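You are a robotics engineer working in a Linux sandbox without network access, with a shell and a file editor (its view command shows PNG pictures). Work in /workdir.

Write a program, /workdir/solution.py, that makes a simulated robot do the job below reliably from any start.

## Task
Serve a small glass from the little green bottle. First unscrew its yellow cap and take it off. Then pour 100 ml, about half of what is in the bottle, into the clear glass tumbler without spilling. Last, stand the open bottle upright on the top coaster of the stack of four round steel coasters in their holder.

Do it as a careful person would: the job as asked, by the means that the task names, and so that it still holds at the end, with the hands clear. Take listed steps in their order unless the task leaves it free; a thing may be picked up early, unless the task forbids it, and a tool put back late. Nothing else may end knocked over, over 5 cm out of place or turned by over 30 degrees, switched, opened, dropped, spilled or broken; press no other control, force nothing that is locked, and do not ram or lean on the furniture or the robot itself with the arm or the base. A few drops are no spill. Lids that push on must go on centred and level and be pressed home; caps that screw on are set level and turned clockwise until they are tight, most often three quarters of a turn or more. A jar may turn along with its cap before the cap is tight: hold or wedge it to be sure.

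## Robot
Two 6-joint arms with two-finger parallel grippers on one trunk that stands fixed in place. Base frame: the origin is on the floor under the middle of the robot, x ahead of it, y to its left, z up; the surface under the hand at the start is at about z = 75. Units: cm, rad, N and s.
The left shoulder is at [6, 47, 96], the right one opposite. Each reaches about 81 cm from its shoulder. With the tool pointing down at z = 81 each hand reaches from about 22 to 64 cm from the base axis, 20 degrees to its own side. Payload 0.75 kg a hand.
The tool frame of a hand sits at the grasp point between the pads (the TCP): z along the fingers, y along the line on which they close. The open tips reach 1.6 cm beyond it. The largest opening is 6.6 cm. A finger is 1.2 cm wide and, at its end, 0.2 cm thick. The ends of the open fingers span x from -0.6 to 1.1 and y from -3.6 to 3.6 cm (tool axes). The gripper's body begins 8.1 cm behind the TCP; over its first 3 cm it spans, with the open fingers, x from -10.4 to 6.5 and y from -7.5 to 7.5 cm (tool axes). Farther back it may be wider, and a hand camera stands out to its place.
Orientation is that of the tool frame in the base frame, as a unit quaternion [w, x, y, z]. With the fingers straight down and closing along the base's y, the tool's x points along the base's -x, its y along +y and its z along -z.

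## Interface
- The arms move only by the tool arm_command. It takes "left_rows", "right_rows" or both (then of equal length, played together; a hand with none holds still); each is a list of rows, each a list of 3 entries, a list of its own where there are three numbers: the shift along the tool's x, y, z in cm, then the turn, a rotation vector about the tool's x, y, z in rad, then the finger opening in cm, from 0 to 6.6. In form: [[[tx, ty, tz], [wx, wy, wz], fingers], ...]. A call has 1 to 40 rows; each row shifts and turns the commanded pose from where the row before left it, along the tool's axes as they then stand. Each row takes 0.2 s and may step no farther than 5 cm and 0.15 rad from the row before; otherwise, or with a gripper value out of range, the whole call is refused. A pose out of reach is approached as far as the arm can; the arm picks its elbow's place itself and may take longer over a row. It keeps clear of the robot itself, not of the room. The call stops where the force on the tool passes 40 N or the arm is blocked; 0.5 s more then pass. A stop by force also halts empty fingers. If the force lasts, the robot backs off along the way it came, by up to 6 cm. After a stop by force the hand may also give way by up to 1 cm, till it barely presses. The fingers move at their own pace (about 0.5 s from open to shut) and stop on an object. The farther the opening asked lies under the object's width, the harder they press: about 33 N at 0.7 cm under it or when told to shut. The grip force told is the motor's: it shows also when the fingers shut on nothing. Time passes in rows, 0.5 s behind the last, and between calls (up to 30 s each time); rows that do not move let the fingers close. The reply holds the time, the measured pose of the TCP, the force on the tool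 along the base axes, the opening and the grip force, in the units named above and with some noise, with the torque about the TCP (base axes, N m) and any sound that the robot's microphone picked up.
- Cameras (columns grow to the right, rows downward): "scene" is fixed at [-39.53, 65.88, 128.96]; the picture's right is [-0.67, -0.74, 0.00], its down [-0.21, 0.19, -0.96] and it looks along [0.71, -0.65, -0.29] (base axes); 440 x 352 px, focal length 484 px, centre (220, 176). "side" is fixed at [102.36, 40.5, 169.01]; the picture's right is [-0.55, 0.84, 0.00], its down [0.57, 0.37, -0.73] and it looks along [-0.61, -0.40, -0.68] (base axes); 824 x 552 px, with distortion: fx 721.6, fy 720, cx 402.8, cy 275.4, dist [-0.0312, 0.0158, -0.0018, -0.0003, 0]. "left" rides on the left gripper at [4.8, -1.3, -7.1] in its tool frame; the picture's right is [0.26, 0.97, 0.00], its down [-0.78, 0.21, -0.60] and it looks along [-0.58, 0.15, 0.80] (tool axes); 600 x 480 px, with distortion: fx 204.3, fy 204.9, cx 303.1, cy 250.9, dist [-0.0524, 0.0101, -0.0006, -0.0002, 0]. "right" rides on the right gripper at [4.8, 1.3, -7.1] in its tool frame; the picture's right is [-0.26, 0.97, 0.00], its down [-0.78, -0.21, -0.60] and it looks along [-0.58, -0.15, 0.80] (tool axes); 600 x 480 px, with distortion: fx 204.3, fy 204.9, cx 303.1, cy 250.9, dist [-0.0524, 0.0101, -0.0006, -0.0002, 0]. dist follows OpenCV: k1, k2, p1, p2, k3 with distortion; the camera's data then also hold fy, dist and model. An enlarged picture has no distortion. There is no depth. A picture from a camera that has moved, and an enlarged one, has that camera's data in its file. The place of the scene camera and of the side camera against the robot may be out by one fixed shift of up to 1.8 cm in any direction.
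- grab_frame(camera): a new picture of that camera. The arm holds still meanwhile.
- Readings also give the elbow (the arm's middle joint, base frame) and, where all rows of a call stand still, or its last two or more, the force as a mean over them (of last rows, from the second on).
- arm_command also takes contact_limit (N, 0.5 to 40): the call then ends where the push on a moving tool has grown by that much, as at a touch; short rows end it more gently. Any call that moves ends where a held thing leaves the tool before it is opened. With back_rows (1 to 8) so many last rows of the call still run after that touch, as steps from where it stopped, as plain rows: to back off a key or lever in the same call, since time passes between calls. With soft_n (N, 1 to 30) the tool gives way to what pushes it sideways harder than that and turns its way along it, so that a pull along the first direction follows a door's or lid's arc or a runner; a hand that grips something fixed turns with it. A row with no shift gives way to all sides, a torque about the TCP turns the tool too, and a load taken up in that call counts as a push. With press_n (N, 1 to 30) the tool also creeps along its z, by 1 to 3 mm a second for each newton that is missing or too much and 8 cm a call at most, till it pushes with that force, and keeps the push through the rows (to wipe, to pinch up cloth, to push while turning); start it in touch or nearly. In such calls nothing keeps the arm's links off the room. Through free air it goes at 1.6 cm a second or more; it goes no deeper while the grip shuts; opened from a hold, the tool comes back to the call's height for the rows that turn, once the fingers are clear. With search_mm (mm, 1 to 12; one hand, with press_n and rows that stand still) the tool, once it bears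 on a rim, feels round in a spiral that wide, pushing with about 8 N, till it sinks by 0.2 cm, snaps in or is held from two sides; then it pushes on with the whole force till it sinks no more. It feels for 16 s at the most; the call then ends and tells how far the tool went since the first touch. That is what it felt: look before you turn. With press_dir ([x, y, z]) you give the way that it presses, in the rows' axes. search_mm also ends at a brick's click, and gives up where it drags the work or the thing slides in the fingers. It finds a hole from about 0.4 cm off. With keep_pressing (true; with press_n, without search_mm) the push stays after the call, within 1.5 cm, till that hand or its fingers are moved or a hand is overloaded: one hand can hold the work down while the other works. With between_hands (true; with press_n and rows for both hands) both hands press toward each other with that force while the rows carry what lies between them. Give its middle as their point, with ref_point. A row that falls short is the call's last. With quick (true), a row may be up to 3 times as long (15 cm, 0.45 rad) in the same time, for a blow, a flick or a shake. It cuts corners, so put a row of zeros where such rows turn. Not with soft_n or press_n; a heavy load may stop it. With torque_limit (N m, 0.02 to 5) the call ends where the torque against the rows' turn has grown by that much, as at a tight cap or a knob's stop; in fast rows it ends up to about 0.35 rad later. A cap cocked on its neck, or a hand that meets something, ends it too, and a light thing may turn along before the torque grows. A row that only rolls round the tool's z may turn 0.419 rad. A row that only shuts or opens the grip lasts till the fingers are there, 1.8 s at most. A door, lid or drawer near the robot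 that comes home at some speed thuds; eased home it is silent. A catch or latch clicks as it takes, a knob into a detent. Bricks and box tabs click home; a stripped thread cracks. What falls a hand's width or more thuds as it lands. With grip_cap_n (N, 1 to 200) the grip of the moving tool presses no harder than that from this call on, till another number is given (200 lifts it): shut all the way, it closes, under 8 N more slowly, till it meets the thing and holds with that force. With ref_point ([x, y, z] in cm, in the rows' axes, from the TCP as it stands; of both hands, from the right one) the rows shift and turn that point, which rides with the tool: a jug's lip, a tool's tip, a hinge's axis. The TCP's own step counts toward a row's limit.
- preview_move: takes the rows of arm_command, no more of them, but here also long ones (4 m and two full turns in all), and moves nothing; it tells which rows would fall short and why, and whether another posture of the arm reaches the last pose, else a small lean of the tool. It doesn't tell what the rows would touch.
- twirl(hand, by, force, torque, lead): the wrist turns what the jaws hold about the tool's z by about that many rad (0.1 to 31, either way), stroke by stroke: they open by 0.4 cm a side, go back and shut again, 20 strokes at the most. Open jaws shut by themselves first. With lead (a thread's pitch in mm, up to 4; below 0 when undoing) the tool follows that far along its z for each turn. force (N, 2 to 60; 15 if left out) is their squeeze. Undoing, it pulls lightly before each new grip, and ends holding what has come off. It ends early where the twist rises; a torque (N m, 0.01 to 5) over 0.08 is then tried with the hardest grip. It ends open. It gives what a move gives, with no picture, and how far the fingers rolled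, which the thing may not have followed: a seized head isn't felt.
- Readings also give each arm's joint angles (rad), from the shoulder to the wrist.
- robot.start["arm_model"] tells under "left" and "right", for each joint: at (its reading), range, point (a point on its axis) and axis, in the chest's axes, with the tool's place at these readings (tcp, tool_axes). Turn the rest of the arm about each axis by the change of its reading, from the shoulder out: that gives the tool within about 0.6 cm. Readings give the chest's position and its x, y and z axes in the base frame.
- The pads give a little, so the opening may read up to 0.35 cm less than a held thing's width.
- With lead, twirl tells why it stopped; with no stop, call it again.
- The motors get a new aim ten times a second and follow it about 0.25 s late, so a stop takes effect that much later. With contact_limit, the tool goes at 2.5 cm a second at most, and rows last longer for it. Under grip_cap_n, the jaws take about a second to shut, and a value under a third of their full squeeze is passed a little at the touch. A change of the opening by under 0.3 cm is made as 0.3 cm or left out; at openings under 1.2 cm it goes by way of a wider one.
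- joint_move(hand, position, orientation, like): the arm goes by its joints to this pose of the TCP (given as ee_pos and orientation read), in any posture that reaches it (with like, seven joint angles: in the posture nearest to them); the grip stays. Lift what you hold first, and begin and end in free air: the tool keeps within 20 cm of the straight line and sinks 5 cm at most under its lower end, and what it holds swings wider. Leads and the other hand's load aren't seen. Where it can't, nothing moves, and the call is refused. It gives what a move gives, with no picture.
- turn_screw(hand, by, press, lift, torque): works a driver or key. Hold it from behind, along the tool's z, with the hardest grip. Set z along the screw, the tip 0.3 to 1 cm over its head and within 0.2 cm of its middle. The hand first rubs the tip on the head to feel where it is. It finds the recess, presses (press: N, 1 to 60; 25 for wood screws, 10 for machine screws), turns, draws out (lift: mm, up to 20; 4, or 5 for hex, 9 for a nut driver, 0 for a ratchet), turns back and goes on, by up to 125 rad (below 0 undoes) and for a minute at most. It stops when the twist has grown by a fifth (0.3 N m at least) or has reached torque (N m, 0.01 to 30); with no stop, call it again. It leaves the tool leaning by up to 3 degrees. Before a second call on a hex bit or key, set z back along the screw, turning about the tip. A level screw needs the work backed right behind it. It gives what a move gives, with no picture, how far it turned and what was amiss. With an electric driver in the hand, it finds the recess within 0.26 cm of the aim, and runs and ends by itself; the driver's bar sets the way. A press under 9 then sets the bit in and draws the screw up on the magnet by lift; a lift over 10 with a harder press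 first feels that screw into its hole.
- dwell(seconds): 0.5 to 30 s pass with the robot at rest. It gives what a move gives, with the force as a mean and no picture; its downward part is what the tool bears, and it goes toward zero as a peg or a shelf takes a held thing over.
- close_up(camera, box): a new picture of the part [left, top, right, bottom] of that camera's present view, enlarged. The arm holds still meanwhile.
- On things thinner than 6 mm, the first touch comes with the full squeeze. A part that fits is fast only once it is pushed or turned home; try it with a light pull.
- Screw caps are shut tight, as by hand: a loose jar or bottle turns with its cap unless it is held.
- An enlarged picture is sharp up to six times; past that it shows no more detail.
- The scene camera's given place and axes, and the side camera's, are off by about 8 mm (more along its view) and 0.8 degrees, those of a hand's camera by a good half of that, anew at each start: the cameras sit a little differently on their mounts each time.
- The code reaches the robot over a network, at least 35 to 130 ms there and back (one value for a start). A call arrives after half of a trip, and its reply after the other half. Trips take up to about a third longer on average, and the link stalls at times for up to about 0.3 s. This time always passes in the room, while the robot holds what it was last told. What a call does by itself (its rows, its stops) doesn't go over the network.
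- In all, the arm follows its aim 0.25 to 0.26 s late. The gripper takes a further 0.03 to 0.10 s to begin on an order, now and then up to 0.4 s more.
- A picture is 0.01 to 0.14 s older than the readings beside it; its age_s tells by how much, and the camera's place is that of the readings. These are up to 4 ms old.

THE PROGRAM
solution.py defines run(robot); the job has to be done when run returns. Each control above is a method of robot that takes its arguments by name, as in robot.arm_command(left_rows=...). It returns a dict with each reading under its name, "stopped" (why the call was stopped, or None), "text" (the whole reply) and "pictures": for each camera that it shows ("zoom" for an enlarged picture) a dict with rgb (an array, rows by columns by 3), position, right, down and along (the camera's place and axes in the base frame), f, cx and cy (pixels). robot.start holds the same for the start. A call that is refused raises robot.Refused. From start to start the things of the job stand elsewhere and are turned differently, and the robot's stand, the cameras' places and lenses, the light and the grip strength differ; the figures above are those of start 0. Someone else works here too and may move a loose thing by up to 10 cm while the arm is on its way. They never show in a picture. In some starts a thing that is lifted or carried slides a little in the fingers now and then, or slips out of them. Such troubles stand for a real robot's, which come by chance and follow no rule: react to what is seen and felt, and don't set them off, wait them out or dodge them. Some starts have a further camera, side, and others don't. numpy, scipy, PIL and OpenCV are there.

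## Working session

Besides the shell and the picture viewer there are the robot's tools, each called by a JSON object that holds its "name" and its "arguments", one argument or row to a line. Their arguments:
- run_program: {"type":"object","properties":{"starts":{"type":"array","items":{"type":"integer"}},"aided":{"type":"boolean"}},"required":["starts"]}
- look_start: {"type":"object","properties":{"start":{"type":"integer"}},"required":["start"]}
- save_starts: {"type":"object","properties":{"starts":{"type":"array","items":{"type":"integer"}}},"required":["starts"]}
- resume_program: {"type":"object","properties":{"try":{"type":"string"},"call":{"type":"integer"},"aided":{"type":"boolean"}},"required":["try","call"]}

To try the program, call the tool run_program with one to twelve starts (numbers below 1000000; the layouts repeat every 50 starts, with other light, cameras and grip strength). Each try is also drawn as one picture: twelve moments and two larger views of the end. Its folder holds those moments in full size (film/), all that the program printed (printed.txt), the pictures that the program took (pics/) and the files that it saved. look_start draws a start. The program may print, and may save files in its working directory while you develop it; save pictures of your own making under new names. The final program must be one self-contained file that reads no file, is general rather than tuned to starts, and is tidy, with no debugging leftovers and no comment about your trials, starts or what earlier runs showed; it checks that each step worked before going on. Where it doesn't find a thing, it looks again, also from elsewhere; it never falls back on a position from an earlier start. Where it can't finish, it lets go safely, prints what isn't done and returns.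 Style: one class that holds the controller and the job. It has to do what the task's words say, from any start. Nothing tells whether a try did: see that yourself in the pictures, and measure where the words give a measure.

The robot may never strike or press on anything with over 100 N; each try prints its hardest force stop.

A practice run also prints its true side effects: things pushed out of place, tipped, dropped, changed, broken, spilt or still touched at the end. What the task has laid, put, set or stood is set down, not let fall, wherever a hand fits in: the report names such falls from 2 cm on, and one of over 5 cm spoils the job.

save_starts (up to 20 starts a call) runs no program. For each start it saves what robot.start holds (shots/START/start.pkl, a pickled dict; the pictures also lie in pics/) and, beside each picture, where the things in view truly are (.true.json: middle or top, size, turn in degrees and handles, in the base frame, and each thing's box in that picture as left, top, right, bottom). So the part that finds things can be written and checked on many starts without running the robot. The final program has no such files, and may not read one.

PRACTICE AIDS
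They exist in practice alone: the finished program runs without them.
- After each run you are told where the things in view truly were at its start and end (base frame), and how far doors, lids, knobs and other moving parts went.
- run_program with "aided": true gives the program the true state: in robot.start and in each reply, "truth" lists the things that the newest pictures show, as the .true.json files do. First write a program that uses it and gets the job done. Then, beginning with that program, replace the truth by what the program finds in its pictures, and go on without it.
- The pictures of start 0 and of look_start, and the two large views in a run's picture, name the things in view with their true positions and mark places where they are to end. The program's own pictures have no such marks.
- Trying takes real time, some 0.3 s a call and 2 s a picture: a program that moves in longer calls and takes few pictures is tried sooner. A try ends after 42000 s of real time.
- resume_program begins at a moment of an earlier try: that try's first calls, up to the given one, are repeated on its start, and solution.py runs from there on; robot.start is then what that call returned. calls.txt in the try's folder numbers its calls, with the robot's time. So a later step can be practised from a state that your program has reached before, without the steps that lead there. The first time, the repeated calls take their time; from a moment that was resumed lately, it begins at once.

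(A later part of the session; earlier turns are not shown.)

```bash
cd /workdir && cat src/10_vision.py src/15_arm.py; cat t_plan.py; cat /tmp/ed.py
```

```text
def project(pic, points):
    """Pixels of base-frame points in a picture."""
    d = np.asarray(points, float) - pic["position"]
    depth = np.maximum(d @ pic["along"], 0.5)
    x, y = d @ pic["right"] / depth, d @ pic["down"] / depth
    if "dist" in pic:
        k1, k2, p1, p2, k3 = pic["dist"]
        r = np.minimum(x * x + y * y, 5.0)
        gain = 1 + k1 * r + k2 * r ** 2 + k3 * r ** 3
        x, y = (x * gain + 2 * p1 * x * y + p2 * (r + 2 * x * x),
                y * gain + 2 * p2 * x * y + p1 * (r + 2 * y * y))
    return np.stack([pic["cx"] - 0.5 + pic["f"] * x, pic["cy"] - 0.5 + pic.get("fy", pic["f"]) * y], -1)


def in_picture(pic, pixels, margin=2):
    height, width = pic["rgb"].shape[:2]
    return ((pixels > margin) & (pixels < np.array([width, height]) - 1 - margin)).all(-1)


def colours(pic):
    """Per pixel: brightness, green over red and green over blue, as logarithms."""
    if "colours" not in pic:
        r, g, b = cv2.split(np.log(cv2.GaussianBlur(pic["rgb"].astype(np.float32), (0, 0), 0.8) + 10))
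        pic["colours"] = cv2.merge([(r + g + b) * 0.25, g - r, g - b])
    return pic["colours"]


def sample(image, pixels):
    pixels = pixels.astype(np.float32)
    return cv2.remap(image, pixels[..., 0], pixels[..., 1], cv2.INTER_LINEAR, borderMode=cv2.BORDER_REPLICATE)


def outline(shape, foot, axis, eye, spacing=0.3):
    """Points of the shape's visible edges, their outward normals and the colour step expected."""
    heights, radii = np.array([row[:2] for row in shape.profile]).T
    eye_z = (eye - foot) @ axis
    towards = eye - foot - eye_z * axis
    eye_r = np.linalg.norm(towards)
    basis = np.array([unit(towards), np.cross(axis, unit(towards)), axis])
    slopes = np.r_[-np.pi / 2, np.arctan2(-np.diff(radii), np.diff(heights)), np.pi / 2]
    parts = []

    def add(z, r, t, lean, colour, shift=0.0):
        z, r, t, lean = np.broadcast_arrays(z, r, t, lean)
        normal = np.c_[np.cos(t) * np.cos(lean), np.sin(t) * np.cos(lean), np.sin(lean)]
        point = np.c_[r * np.cos(t), r * np.sin(t), z] + shift * normal
        parts.append(np.c_[point, normal, np.tile(COLOUR_STEP[colour], (len(t), 1))])

    def circle(z, r):
        t = np.linspace(-np.pi, np.pi, int(2 * np.pi * r / spacing), endpoint=False)
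        return t, np.arctan((r - eye_r * np.cos(t)) / (eye_z - z + 1e-9))

    for k, (z, r, colour) in enumerate(shape.profile):
        if colour == "clear":
            continue
        t, lean = circle(z, r)
        on_corner = (lean > slopes[k]) & (lean < slopes[k + 1])
        add(z, r, t[on_corner], lean[on_corner], colour)
        if k + 1 < len(heights):
            steps = max(1, round((heights[k + 1] - z) / spacing))
            zs = z + (np.arange(steps) + 0.5) / steps * (heights[k + 1] - z)
            rs = np.interp(zs, heights, radii)
            cosine = (rs + np.tan(slopes[k + 1]) * (zs - eye_z)) / eye_r
            seen = np.abs(cosine) < 1
            for side in (-1, 1):
                add(zs[seen], rs[seen], side * np.arccos(cosine[seen]), slopes[k + 1], colour)
    for z, r, thickness in shape.circles:
        t, lean = circle(z, r)
        for shift in {-thickness, thickness}:
            add(z, r, t, lean, None, shift)
    edges = np.vstack(parts)
    if shape.opaque:
        way = unit(np.array([eye_r, 0, eye_z]) - edges[:, :3])
        ray = edges[:, None, :3] + way[:, None] * np.linspace(0.3, 14, 50)[:, None]
        inside = np.hypot(ray[..., 0], ray[..., 1]) < np.interp(ray[..., 2], heights, radii, 0, 0) - 0.03
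        edges = edges[~inside.any(1)]
    return foot + edges[:, :3] @ basis, edges[:, 3:6] @ basis, edges[:, 6:]


def edge_candidates(pic, points, normals, steps, reach):
    """For each point the clearest edges along its normal: offsets (cm) and strengths (0 to 1)."""
    pixels = project(pic, points)
    shifts = [project(pic, points + 0.05 * v) - pixels for v in (normals, np.cross(normals, unit(points - pic["position"])))]
    tangent = unit(shifts[1])
    across = (shifts[0] - tangent * (shifts[0] * tangent).sum(1, keepdims=True)) / 0.05
    per_cm = np.linalg.norm(across, axis=1)
    span = int(np.clip(reach * np.median(per_cm), 4, 70))
    line = pixels[:, None] + np.arange(-span, span + 1)[:, None] * unit(across)[:, None]
    values = np.mean([sample(colours(pic), line + k * tangent[:, None]) for k in (-4, -2, 0, 2, 4)], 0)
    step = values[:, :-2] - values[:, 2:]
    coloured = steps.any(1)[:, None]
    strength = np.linalg.norm(step, axis=2) * np.where(coloured, 0.35, 1.0)
    strength += np.maximum(0, (step * steps[:, None]).sum(2))
    before, middle, after = strength[:, :-2], strength[:, 1:-1], strength[:, 2:]
    peak = (middle > before) & (middle >= after) & in_picture(pic, line[:, 2:-2])
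    place = np.arange(2 - span, span - 1) + (after - before) / (2 * np.maximum(2 * middle - before - after, 1e-6))
    best = np.argsort(-middle * peak, axis=1)[:, :6]
    height = np.take_along_axis(middle * peak, best, 1) ** 2
    offsets = np.clip(np.take_along_axis(place, best, 1), -span, span) / per_cm[:, None]
    return offsets, height / (height + 0.1 ** 2), per_cm


def best_match(jacobian, offsets, strengths, coarse, fine, starts):
    """The parameters (unit normal a priori) that lay most points on edges, and the points' merits."""
    count = jacobian.shape[1]
    x = np.random.default_rng(0).normal(size=(starts, count))
    x[0] = 0
    widths = np.repeat(np.geomspace(coarse, fine, 7), 2)
    for width in widths:
        miss = offsets - (x @ jacobian.T)[..., None]
        merit = strengths * np.exp(-0.5 * (miss / width) ** 2)
        weight = merit / (merit.sum(2, keepdims=True) + 0.4) / (3 * width) ** 2
        system = (jacobian.T * weight.sum(2)[:, None]) @ jacobian + np.eye(count)
        x += np.linalg.solve(system, ((weight * miss).sum(2) @ jacobian - x)[..., None])[..., 0]
    merit = (strengths * np.exp(-0.5 * ((offsets - (x @ jacobian.T)[..., None]) / fine) ** 2)).max(2)
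    winner = np.argmax(merit.sum(1) - 0.5 * (x ** 2).sum(1))
    return x[winner], merit[winner]


def fit_shape(pic, shape, foot, axis, slack=0.7, lean=deg(5)):
    """Fits a shape's foot and axis to a picture, starting within about slack and lean of them."""
    half = shape.profile[-1][0] / 2
    middle, quality = foot + half * axis, 0.0
    for scale, starts in ((1.0, 80), (0.5, 30), (0.25, 1)):
        points, normals, steps = outline(shape, middle - half * axis, axis, pic["position"])
        seen = in_picture(pic, project(pic, points))
        if seen.mean() < 0.5:
            return Record(foot=foot, axis=axis, quality=0.0)
        points, normals, steps = points[seen], normals[seen], steps[seen]
        view = middle - pic["position"]
        deep = max(0.05 * np.linalg.norm(view), slack)
        shifts = scale * (slack * np.eye(3) + (deep - slack) * np.outer(unit(view), unit(view)))
        turns = scale * lean * turn_onto(UP, axis)[:, :2]
        jacobian = np.c_[normals @ shifts, np.cross(points - middle, normals) @ turns]
        offsets, strengths, per_cm = edge_candidates(pic, points, normals, steps, scale * 2.5 * slack)
        fine = max(0.04, 0.8 / np.median(per_cm))
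        x, merit = best_match(jacobian, offsets, strengths, max(fine, 0.4 * scale * slack), fine, starts)
        middle, axis = middle + shifts @ x[:3], rot(turns @ x[3:]) @ axis
        quality = merit.mean() * min(1.0, seen.mean() / 0.8)
    return Record(foot=middle - half * axis, axis=axis, quality=quality)


def likely_places(pic, shape, near=None, axis=UP, count=3):
    """Feet, on the table as a somewhat tilted camera sees it, where edges run like the shape's outline."""
    if "grain" not in pic:
        gx, gy = (cv2.Sobel(colours(pic), cv2.CV_32F, *order) / 4 for order in ((1, 0), (0, 1)))
        energy = (gx * gx + gy * gy).sum(2)
        grain = cv2.merge([(gx * gx - gy * gy).sum(2), (2 * gx * gy).sum(2)]) / (energy + 0.05 ** 2)[..., None]
        pic["grain"] = cv2.GaussianBlur(grain, (0, 0), pic["f"] / 160)
    area = WORK_AREA if near is None else [(v - 4, v + 4.1) for v in near[:2]]
    found = []
    for x, y in product(np.arange(*area[0], 4), np.arange(*area[1], 4)):
        foot = np.array([x, y, TABLE_Z if near is None else near[2]])
        view = foot + axis * shape.profile[-1][0] / 2 - pic["position"]
        if not in_picture(pic, project(pic, pic["position"] + view), -0.1 * pic["f"]):
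            continue
        points, normals, _ = outline(shape, foot, axis, pic["position"], 0.7)
        tangents = np.cross(normals, unit(points - pic["position"]))
        run = project(pic, points + 0.05 * tangents) - project(pic, points)
        turn = 2 * np.arctan2(run[:, 0], -run[:, 1])
        step, side = 0.01 * np.linalg.norm(view), unit(np.cross(view, UP))
        shifts = np.array(list(product(np.arange(-2.4, 2.5, step), step * np.arange(-12, 13))))
        shifts = shifts @ [side, np.cross(side, unit(view))]
        pixels = project(pic, points + shifts[:, None])
        agreement = (sample(pic["grain"], pixels) * np.c_[np.cos(turn), np.sin(turn)]).sum(2)
        score = (agreement * in_picture(pic, pixels)).mean(1)
        found.append((score.max(), foot + shifts[score.argmax()]))
    places = []
    for score, foot in sorted(found, key=lambda entry: -entry[0]):
        if all(angle(foot - pic["position"], other - pic["position"]) > 0.05 for _, other in places):
            places.append((score, foot))
    return places[:count]


def find_shape(pics, shape, near=None, axis=UP):
    """The good fits of a shape in these pictures, the best first."""
    guesses = [(score, foot, pic) for pic in pics for score, foot in likely_places(pic, shape, near, axis)]
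    guesses.sort(key=lambda guess: -guess[0])
    fits = [fit_shape(pic, shape, foot, axis, 0.8) for _, foot, pic in guesses[:8]]
    return sorted((fit for fit in fits if fit.quality > LEAST_QUALITY), key=lambda fit: -fit.quality)


def juice_volume(pic, glass):
    """Millilitres in the fitted tumbler, from the height up to which juice hides its far wall."""
    side = unit(np.cross(glass.axis, glass.foot - pic["position"]))
    turns = np.linspace(-1.0, 1.0, 31)
    outward = np.outer(np.cos(turns), np.cross(side, glass.axis)) + np.outer(np.sin(turns), side)
    heights = np.arange(GLASS_FLOOR, GLASS_RIM, 0.02)
    radii = np.interp(heights, (GLASS_FLOOR, GLASS_RIM), GLASS_RADII)
    wall = glass.foot + np.outer(heights, glass.axis) + outward[:, None] * radii[:, None]
    juice = sample(colours(pic), project(pic, wall))[..., 1:].sum(2) > 0.45
    level = int(np.sort(np.cumsum(juice - 0.5, axis=1).argmax(1))[7:-7].mean())
    return 0.02 * np.pi * (radii[:level] ** 2).sum()


def fit_mount(pic, position, axes):
    """The camera's shift on its mount (tool axes) that lays the open fingers' edges on the picture's."""
    points, tangents = [], []
    side = np.sign((pic["position"] - position) @ axes[:, 1])
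    for edge in FINGER_EDGES:
        corners = position + np.multiply(edge, [1, side, 1]) @ axes.T
        for a, b in zip(corners, corners[1:]):
            stretch = np.linspace(a, b, int(3 * np.linalg.norm(b - a)) + 7)[1:-1]
            points += list(stretch)
            tangents += [b - a] * len(stretch)
    points, shift = np.array(points), np.zeros(3)
    spread = np.eye(3) + np.outer(axes.T @ pic["along"], axes.T @ pic["along"])
    for slack, starts in ((0.45, 300), (0.1, 1)):
        moved = dict(pic, position=pic["position"] + axes @ shift)
        normals = unit(np.cross(tangents, points - moved["position"]))
        offsets, strengths, _ = edge_candidates(moved, points, normals, 0 * points, 3.5 * slack)
        x, merit = best_match(-slack * normals @ axes @ spread, offsets, strengths, 0.5 * slack, 0.04, starts)
        shift += slack * spread @ x
    return shift, merit.mean()


def arm_geometry(start, hand):
    """Shoulder, link lengths and limits; joints count as yaw, lift, elbow, twist, bend and roll."""
    model = start["arm_model"][hand]
    points, axes = np.array(model["point"]), np.array(model["axis"])
    links = np.diff([points[1], points[3], points[5], model["tcp"]], axis=0)
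    signs = np.sign([axes[0] @ UP, 1, 1, axes[4] @ links[1], 1, axes[6] @ links[2]])
    crook = angle(links[0], UP) * np.sign(links[0] @ links[1]) - model["at"][1]
    zero = np.array([0, crook, -crook, 0, 0, 0])
    limits = np.array(model["range"])[JOINTS] + zero[:, None]
    limits[2, 0] = 0.55  # with a straighter elbow, friction alone reads as an overload
    return Record(shoulder=points[1] + start["chest position"], lengths=np.linalg.norm(links, axis=1),
                  signs=signs, zero=zero, low=limits[:, 0], high=limits[:, 1], inward=-deg(40) * SIDE[hand])


def forward(arm, q):
    """Position and axes of the tool at these joint angles."""
    upper = rot(UP * q[0]) @ rot([0, q[1], 0])
    fore = upper @ rot([0, q[2], 0])
    axes = fore @ rot(UP * q[3]) @ rot([0, q[4], 0]) @ rot(UP * q[5])
    return arm.shoulder + arm.lengths @ np.array([upper[:, 2], fore[:, 2], axes[:, 2]]), axes


def inverse(arm, position, axes, twist=0.0):
    """Joint angles for a pose, or as far toward it as the arm stretches, with the forearm near this twist."""
    upper, fore, hand = arm.lengths
    wrist = position - hand * axes[:, 2] - arm.shoulder
    elbow = np.arccos(np.clip((wrist @ wrist - upper ** 2 - fore ** 2) / (2 * upper * fore), -1, np.cos(arm.low[2])))
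    lift = angle(wrist, UP) - np.arctan2(fore * np.sin(elbow), upper + fore * np.cos(elbow))
    rest = (rot(UP * heading(wrist)) @ rot([0, lift + elbow, 0]) @ rot(UP * twist)).T @ axes
    x, y, z = rest[:, 2]
    turn = np.arctan(x * y / (x * x + 1e-5))
    bend = np.arctan2(x * np.cos(turn) + y * np.sin(turn), z)
    roll = heading(((rot(UP * turn) @ rot([0, bend, 0])).T @ rest)[:, 0])
    return np.array([heading(wrist), lift, elbow, twist + turn, bend, roll])


def in_range(arm, q, margin=0.03):
    return bool(np.all((q > arm.low + margin) & (q < arm.high - margin)))


import glob, pickle, json, sys, traceback
exec(''.join(open(f).read() for f in sorted(glob.glob('src/[0-7]*.py'))))
np.set_printoptions(suppress=True,linewidth=200,precision=1)
def truth(s):
    T={}
    for f in glob.glob(f'/workdir/shots/{s}/pics/*.true.json'):
        j=json.load(open(f)); j=j if isinstance(j,list) else j.get('things',j)
        for t in j: T[t['name']]=t
    return T
def body(arm,q):
    up=rot(UP*q[0])@rot([0,q[1],0]); fo=up@rot([0,q[2],0]); e=arm.shoulder+arm.lengths[0]*up[:,2]; w=e+arm.lengths[1]*fo[:,2]; p,R=forward(arm,q)
    return np.vstack([p+HAND@R.T]+[e+(w-e)*t+d for t in np.linspace(0,1,8) for d in 2.5*np.r_[np.eye(3),-np.eye(3)]])
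class Mock(Job):
    def __init__(s,start,T,rng):
        s.q={}; s.w={'left':6.6,'right':6.6}; super().__init__(Record(start=start)); s.T=T; s.ev=[]; s.tag=''; s.min={}; s.rng=rng; s.rows=0; s.high=0
        for h,a in s.arms.items(): s.q[h]=Job.joints(s,h); a.lens={'position':np.array([4.8,-1.3*SIDE[h],-7.1])}
        s.real={n:np.r_[T[k]['centre'][:2],75] for n,k in (('bottle','smoothie bottle'),('tumbler','tumbler'),('coasters','coaster holder'))}
    def joints(s,h): return s.q[h] if h in s.q else Job.joints(s,h)
    def pose(s,h): return forward(s.arms[h],s.q[h])
    def width(s,h): return s.w[h]
    def low(s,k,v):
        if v<s.min.get(k,(99,))[0]: s.min[k]=(round(v,1),s.tag)
    def follow(s,h,way):
        arm=s.arms[h]; s.rows+=len(way)+3
        for q in way:
            if s.held_axis is not None and h==s.holder and q[1]<s.q[h][1]-1e-3:
                tq=30.6*np.sin(q[1])*2.92+30*np.sin(q[1]+q[2])*2.065+23.7*np.hypot(*forward(arm,q)[1][:2,2]); s.low('torque',151.5-tq)
            if s.held_axis is not None and h==s.holder and s.tag=='carry': s.low('upright',-np.degrees(angle(forward(arm,q)[1]@s.held_axis,UP)))
            s.q[h]=q; B=body(arm,q)
            if s.held_axis is not None and h==s.holder:
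                p,R=forward(arm,q); a=R@s.held_axis; rg=np.array([along(t) for t in np.arange(0,6.2,0.5)])@turn_onto(UP,a).T
                L=np.vstack([p+(z-s.grip_height)*a+r*rg for z,r in((0.3,2.6),(4,2.83),(8.5,2.83),(11,2.2),(13.2,2),(14.8,1.7))]); s.low('b-tumbler',np.maximum(distance(L,s.real['tumbler'])-4,L[:,2]-84.2).min()); s.low('b-edge',45.7-distance(p,[60,s.real['coasters'][1]+10,0]))
                if 'marble paperweight' in s.T: s.low('b-paper',np.maximum(distance(L,s.T['marble paperweight']['centre'])-6,L[:,2]-82.2).min())
                if s.tag=='carry' and p[2]>83.2: s.high+=distance(p,s.last)*(1+1j*(p[2]>85.2))
                s.last=p
            if s.tag in('carry','pour','regrip','take_bottle') and s.arms[h].side_on: s.low('twist',1.2-abs(q[3])+1.5)
            if s.tag in('grip_cap','unscrew','put_cap_down','watch','pour'): s.low('elbow',q[2]+0.8)
            O=body(s.arms[OTHER[h]],s.q[OTHER[h]])
            if s.tag not in('grip_cap','unscrew'): s.low('arms',np.linalg.norm(B[:,None]-O,axis=2).min())
            for n,r,top in (('tumbler',4,84.2),('coasters',4.5,78.6)): s.low(n,np.maximum(distance(B,s.real[n])-r,B[:,2]-top).min())
            if s.held_axis is None and s.tag not in ('take_bottle','let_go','regrip') : s.low('bottle',np.maximum(distance(B,s.real['bottle'])-2.8,B[:,2]-90).min())
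            if 'marble paperweight' in s.T: s.low('paper',np.maximum(distance(B,s.T['marble paperweight']['centre'])-4,B[:,2]-82.2).min())
            box=np.array([27.2,s.real['coasters'][1]+23.5]); s.low('box',np.maximum(distance(B,np.r_[box,0])-8,B[:,2]-87.8).min()); s.low('tissue',np.maximum(distance(B,np.r_[box,0])-3,B[:,2]-93.5).min())
            s.low('lamp',(73-B[:,0][B[:,1]>5]).min(initial=9))
            s.low('slab',np.maximum(B[:,0]-15.5,B[:,2]-83.3).min()); s.low('table',(B[:,2]-75).min())
        return True
    def fingers(s,h,o,rows=3): s.w[h]=o if o>4.5 else (5.05 if o>3.5 else 3.88)
    def lower(s,h,depth,give):
        p,R=s.pose(h); z=(76.7 if h==s.helper else 75+s.grip_height+3.1*(distance(p,s.real['coasters'])<3)); s.go(h,(at_height(p,z),R))
        if h==s.holder: s.real['bottle']=at_height(p,75); s.ev.append(f"spot{p[:2]}")
        s.low('edge',45.7-distance(p,[60,s.real['coasters'][1]+10,0]))
    def picture(s,*a): pass
    def close_up(s,*a): pass
    def standing(s,h,name,pics,near=None):
        ax=rot(np.r_[s.rng.normal(size=2)*deg(2),0])@UP if s.tag in('grip_cap','take_bottle','regrip') else UP; p=s.real[name]+np.r_[s.rng.normal(size=2)*0.3,0]
        return [Record(foot=p,axis=ax,place=p,quality=0.6)]
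    def compare(s,n,t): s.places[n]=s.real[n]+s.rng.normal(size=3)*0.2; return s.pose(s.holder)[1]@s.held_axis
    def study_grip(s): pass
    def call(s,*a,**k): pass
    def gauge(s,g): s.served=100*hasattr(s,'streamed'); return s.served
    def refit(s,n,f): return f
    def stream(s,g,t):
        for t in (60,95): s.roll_to(deg(t))
        s.streamed=1; return deg(t)
find_shape=lambda *a,**k:[]
for _n in 'survey regrip take_aside take_bottle stand_at grip_cap unscrew put_cap_down pour stand_on_coasters let_go watch carry'.split():
    def _w(n):
        def f(s,*a,**k):
            old=s.tag; s.tag=n
            if n=='take_bottle': s.ev.append(a[0])
            if n=='take_aside': s.ev.append(f'cap{a[0][:2]}')
            if n=='watch': s.ev.append(s.holder[0]+'-'+a[0][0])
            r=getattr(Job,n)(s,*a,**k); s.tag=old
            if n=='take_aside': s.ev.append(f'aside{s.position(s.holder)[:2]}')
            return r
        return f
    setattr(Mock,_n,_w(_n))
if __name__=='__main__':
  for st in range(30):
    c=Mock(pickle.load(open(f'shots/{st}/start.pkl','rb')),truth(st),np.random.default_rng(st))
    try: c.survey(); c.uncap(); c.put_cap_down(); c.pour(); c.stand_on_coasters(); err=''
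    except RuntimeError as e: err=f'ERR {c.tag}: {e}'
    lim={'arms':0.5,'upright':-25,'tumbler':1,'torque':6,'edge':4,'b-edge':4,'b-tumbler':1}
    print(st,f'{c.rows*0.2:.0f}s high{c.high.real:.0f}/{c.high.imag:.0f}',*c.ev,{k:(float(v[0]),v[1]) for k,v in c.min.items() if v[0]<lim.get(k,1.5) and k!='table'},err)
import re
def sub(f, pairs):
    s=open(f).read()
    for a,b in pairs:
        assert s.count(a)==1, (f, a, s.count(a))
        s=s.replace(a,b)
    open(f,'w').write(s)
def method(f, name, new):
    s=open(f).read()
    m=re.search(r'    def %s\(.*?(?=\n    def |\n    # ---- |\Z)'%name, s, re.S); assert m, name
    open(f,'w').write(s[:m.start()]+new.strip('\n')+'\n'*bool(new.strip())+s[m.end()+(not new.strip()):])
```

```bash
cd /workdir && cp -r src src_ctx7 && cat runs/022_start7/notes.txt | cut -c1-230 && cat runs/022_start7/printed.txt | head -30
```

```text
[3.5 w14 p7]  see l tumbler q0.54 e[-0.95 -0.79  0.27] a3.0 0.53 0.52 0.49
[3.5 w19 p7]  see l coasters q0.81 e[-0.84 -0.6  -0.8 ] a3.9 0.79
[3.5 w27 p7]  see l bottle q0.70 e[-1.21  0.62  0.28] a2.5 0.56
[16.0 w48 p12]  see r tumbler q0.54 e[ 1.01 -1.79  0.48] a5.5 0.54 0.54 0.53
[16.0 w53 p12]  see r coasters q0.67 e[ 1.94 -1.26 -0.34] a4.6 0.66 0.58
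[16.0 w60 p12]  see r bottle q0.73 e[ 0.61 -0.68  0.31] a5.2 0.69
[16.0 w60 p12] survey tumbler [ 0.03 -1.29] coasters [ 0.55 -0.93] bottle [-0.3  -0.03]
[27.1 w73 p13]  see l bottle q0.73 e[-0.86 -0.24  0.05] a2.7
[27.1 w74 p14]  see l tumbler q0.51 e[-0.65 -1.1  -0.41] a3.4
[32.6 w82 p15]  see l bottle q0.69 e[-1.21 -0.37 -0.18] a2.4 0.51 0.42
[34.3 w84 p16]  see l bottle q0.65 e[-1.02 -0.34 -0.25] a2.2
[35.9 w88 p17]  see l bottle q0.69 e[-0.9  -0.34 -0.3 ] a2.5
[39.3 w95 p17]  fingers left 4.0 5.2 at [33.42 -9.89 80.04] moved [-0.01 -0.1   0.02] B[34.1, -9.4, 82.4] tilt 0 lid [34.1, -9.4, 89.4]
[39.3 w95 p17] TAKE_BOTTLE  L [33.42 -9.89 80.04] [ 1.02  1.43  0.21 -0.44 -0.1 ] helper [ 27.93 -19.13 107.74] B[34.1, -9.4, 82.4] tilt 0
[40.7 w97 p17]  fingers left 6.6 6.6 at [33.41 -9.83 79.91] moved [-0.01  0.06 -0.13] B[34.1, -9.4, 82.4] tilt 0 lid [34.1, -9.4, 89.4]
[43.1 w101 p18]  see l bottle q0.66 e[-1.11 -0.39 -0.49] a2.6
[44.5 w104 p19]  see l bottle q0.71 e[-1.02 -0.41 -0.29] a2.6
[47.8 w109 p19]  fingers left 4.0 5.12 at [33.17 -9.98 82.01] moved [ 0.06  0.   -0.09] B[34.0, -9.5, 82.4] tilt 0 lid [34.0, -9.5, 89.4]
[47.8 w109 p19] REGRIP  L [33.17 -9.98 82.01] [ 1.05  1.48  0.13 -0.74 -0.04] helper [ 27.93 -19.14 107.78] B[34.0, -9.5, 82.4] tilt 0
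[54.8 w126 p20]  see r bottle q0.76 e[-0.58 -0.46 -0.16] a4.4 0.50
[57.3 w132 p21]  see r bottle q0.63 e[-0.44 -0.28  0.12] a4.5 0.53
[60.4 w140 p21]  fingers right 2.8 3.86 at [33.65 -9.81 90.35] moved [ 0.36 -0.2  -0.05] B[33.9, -9.6, 82.4] tilt 1 lid [33.8, -9.6, 89.4]
[60.4 w140 p21] GRIP_CAP  L [ 33.11 -10.12  81.99] [ 1.05  1.48  0.13 -0.74 -0.03] helper [33.65 -9.81 90.35] B[33.9, -9.6, 82.4] tilt 1
[75.6 w185 p21] UNSCREW True L [ 32.86 -10.26  82.02] [ 1.06  1.47  0.14 -0.74 -0.04] helper [33.44 -9.99 93.1 ] B[33.7, -9.7, 82.4] tilt 1
[77.2 w190 p21] UNCAP  L [ 32.86 -10.26  82.02] [ 1.06  1.47  0.14 -0.74 -0.04] helper [ 28.74 -16.04  97.29] B[33.7, -9.7, 82.4] tilt 1
[78.7 w208 p21]  fingers left 6.6 6.6 at [ 32.98 -10.19  82.01] moved [ 0.12  0.07 -0.01] B[33.6, -9.5, 82.4] tilt 0 lid [29.1, -16.1, 96.4]
[80.3 w213 p22]  see l bottle q0.67 e[-0.96 -0.4  -0.28] a2.6 0.67
[82.4 w219 p23]  see l bottle q0.65 e[-0.86 -0.43 -0.26] a2.7 0.43
[85.6 w226 p23]  fingers left 4.0 5.16 at [ 32.98 -10.16  79.99] moved [ 0.07  0.01 -0.01] B[33.6, -9.6, 82.4] tilt 0 lid [29.0, -16.1, 96.4]
[85.6 w226 p23] REGRIP  L [ 32.98 -10.16  79.99] [ 1.02  1.42  0.16 -0.42 -0.08] helper [ 28.59 -16.21  97.28] B[33.6, -9.6, 82.4] tilt 0
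[87.6 w233 p24]  grip h5.43 [-0.89 -0.01 -0.46]  5.16
[91.7 w247 p25]  grip h5.42 [-0.89 -0.01 -0.46]  5.16
[91.7 w247 p25] CARRY  L [30.83  7.64 82.43] [ 0.69  2.14 -0.   -0.81  0.04] helper [ 28.55 -16.25  97.33] B[31.3, 8.4, 84.8] tilt 2
[101.3 w271 p25]  lower right [35.53 -4.   78.79] [35.57 -4.02 76.76] [-3.6, -4.4, 23.9]
[102.1 w272 p25] STOP arm_command stopped in row 1 (right hand): the force on the tool passed its limit at 58 N (the readings are from after the stop); the commanded pose is now the measured one ['t: 102.1', "right joints allow a 
[102.1 w272 p25]  fingers right 5.6 4.56 at [35.5  -4.27 76.84] moved [-0.07 -0.25  0.08] B[31.3, 8.6, 84.9] tilt 2 lid [35.7, -4.0, 75.7]
[104.9 w279 p25] PUT_CAP_DOWN  L [30.85  7.86 82.57] [ 0.68  2.15 -0.01 -0.82  0.04] helper [35.24 -4.17 96.12] B[31.3, 8.6, 84.9] tilt 2
[109.1 w287 p26]  see r tumbler q0.46 e[ 2.23 -1.07  1.17] a3.5
[109.1 w287 p26] WATCH  L [30.81  7.87 82.52] [ 0.68  2.15 -0.01 -0.82  0.04] helper [ 44.81 -22.36  96.72] B[31.3, 8.6, 84.8] tilt 2
[111.7 w294 p27]  grip h5.43 [-0.89 -0.01 -0.46]  5.16
[113.6 w299 p28]  grip h5.44 [-0.89 -0.01 -0.46]  5.16
[116.7 w307 p29]  grip h5.42 [-0.89 -0.01 -0.46]  5.16
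[118.3 w312 p30]  grip h5.44 [-0.89 -0.01 -0.46]  5.16
[120.2 w317 p31]  grip h5.46 [-0.89 -0.02 -0.46]  5.16
[123.3 w324 p32]  grip h5.41 [-0.89 -0.01 -0.46]  5.16
[126.1 w330 p33]  grip h5.44 [-0.89 -0.02 -0.46]  5.16
[127.7 w334 p34]  grip h5.43 [-0.89 -0.01 -0.46]  5.16
[127.7 w334 p34] CARRY  L [ 41.25 -11.81  86.24] [ 1.03  1.11  1.38 -0.26 -1.2 ] helper [ 44.81 -22.45  96.32] B[41.8, -11.2, 88.8] tilt 1
[133.0 w346 p35]  grip h5.43 [-0.89 -0.01 -0.45]  5.16
[133.0 w348 p36]  refit tumbler q0.37 [ 0.77  0.38 -0.33] 1.1
[133.0 w349 p37]  cmp tumbler q0.63 dplace [-1.76 -0.22 -0.45] daxis 2.2 tilt 21.0 mid [-7.15 -7.78 13.67] true (array([-6.3, -7.4, 15.8]), 21)
[135.8 w354 p38]  grip h5.43 [-0.9  -0.01 -0.44]  5.16
[135.8 w356 p39]  refit tumbler q0.47 [-0.17 -0.48  0.21] 1.5
[135.8 w357 p40]  cmp tumbler q0.58 dplace [-0.05 -0.89  0.25] daxis 1.0 tilt 37.0 mid [-7.77 -6.02 13.39] true (array([-6.5, -6.1, 15.4]), 37)
[139.2 w364 p41]  grip h5.41 [-0.89 -0.02 -0.45]  5.16
[139.2 w366 p42]  refit tumbler q0.43 [-0.01 -0.01 -0.01] 0.2
[139.2 w367 p43]  cmp tumbler q0.59 dplace [ 0.04  0.44 -0.14] daxis 4.0 tilt 43.0 mid [-7.53 -6.67 12.69] true (array([-5.9, -6.4, 14.5]), 44)
[145.5 w378 p44]  gauge 0.0 tilt 53.9 [41.77 -9.94 87.66] B[43.8, -8.0, 89.3] tilt 55
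[149.4 w384 p44] POUR  L [ 39.11 -12.25  87.44] [ 1.02  1.24  0.61 -0.48 -0.44] helper [ 44.84 -22.46  96.19] B[39.7, -11.1, 89.9] tilt 12
[155.6 w399 p45]  grip h5.46 [-0.89 -0.01 -0.46]  5.16
[161.3 w411 p46]  grip h5.61 [-0.9   0.   -0.44]  5.04
[162.9 w416 p47]  grip h5.65 [-0.9   0.   -0.45]  5.04
[165.4 w422 p48]  grip h5.60 [-0.9   0.   -0.44]  5.04
[167.3 w426 p49]  grip h5.64 [-0.9   0.   -0.44]  5.04
[169.9 w433 p50]  grip h5.71 [-0.89  0.   -0.45]  5.04
[169.9 w433 p50] CARRY  L [46.44 13.05 86.41] [ 0.66  1.87 -0.7  -0.55  0.47] helper [ 44.84 -22.44  96.1 ] B[46.4, 14.0, 88.4] tilt 3
[174.0 w440 p51]  see r coasters q0.51 e[ 1.53 -1.41  0.43] a4.9
[174.0 w440 p51] WATCH  L [46.58 13.01 86.4 ] [ 0.66  1.86 -0.7  -0.55  0.47] helper [37.77 -1.28 99.74] B[46.5, 14.0, 88.4] tilt 3
[174.0 w442 p52]  cmp coasters q0.68 dplace [-1.43  0.5  -0.12] daxis 2.7 tilt 2.6 mid [ 0.47 -0.07 11.32] true (array([ 0.5,  0. , 13.4]), 3)
[175.6 w445 p53]  cmp coasters q0.66 dplace [-0.07 -0.09  0.05] daxis 0.8 tilt 1.1 mid [-0.03  0.05 10.46] true (array([-0.1,  0. , 12.6]), 1)
[176.7 w448 p54]  cmp coasters q0.62 dplace [-0.08 -0.04  0.01] daxis 2.5 tilt 2.7 mid [0.03 0.11 9.76] true (array([-0.1,  0. , 11.9]), 1)
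[181.8 w460 p54]  lower left [46.08 12.98 84.45] [46.23 12.79 83.44] [2.1, -2.4, 10.7]
[181.8 w462 p55]  cmp coasters q0.65 dplace [ 0.01 -0.    0.03] daxis 1.3 tilt 0.6 mid [ 0.26 -0.16  8.27] true (array([ 0.1, -0.3, 10.4]), 2)
[183.5 w473 p55]  fingers left 6.6 6.56 at [45.68 13.13 82.11] moved [-0.55  0.34 -1.33] B[46.3, 13.9, 85.5] tilt 0 lid [35.7, -4.0, 75.7]
[189.6 w481 p55] LET_GO  L [ 28.29  18.86 108.12] [-0.19  1.84  0.25  0.88 -0.41] helper [37.75 -1.34 99.3 ] B[46.3, 13.9, 85.5] tilt 0
[189.6 w482 p56] STAND_ON_COASTERS  L [ 28.29  18.86 108.12] [-0.19  1.84  0.25  0.88 -0.41] helper [37.75 -1.34 99.3 ] B[46.3, 13.9, 85.5] tilt 0
About 100 ml are in the tumbler.
Done: unscrewing the cap
Done: pouring 100 ml
Done: standing the bottle on the coasters
```

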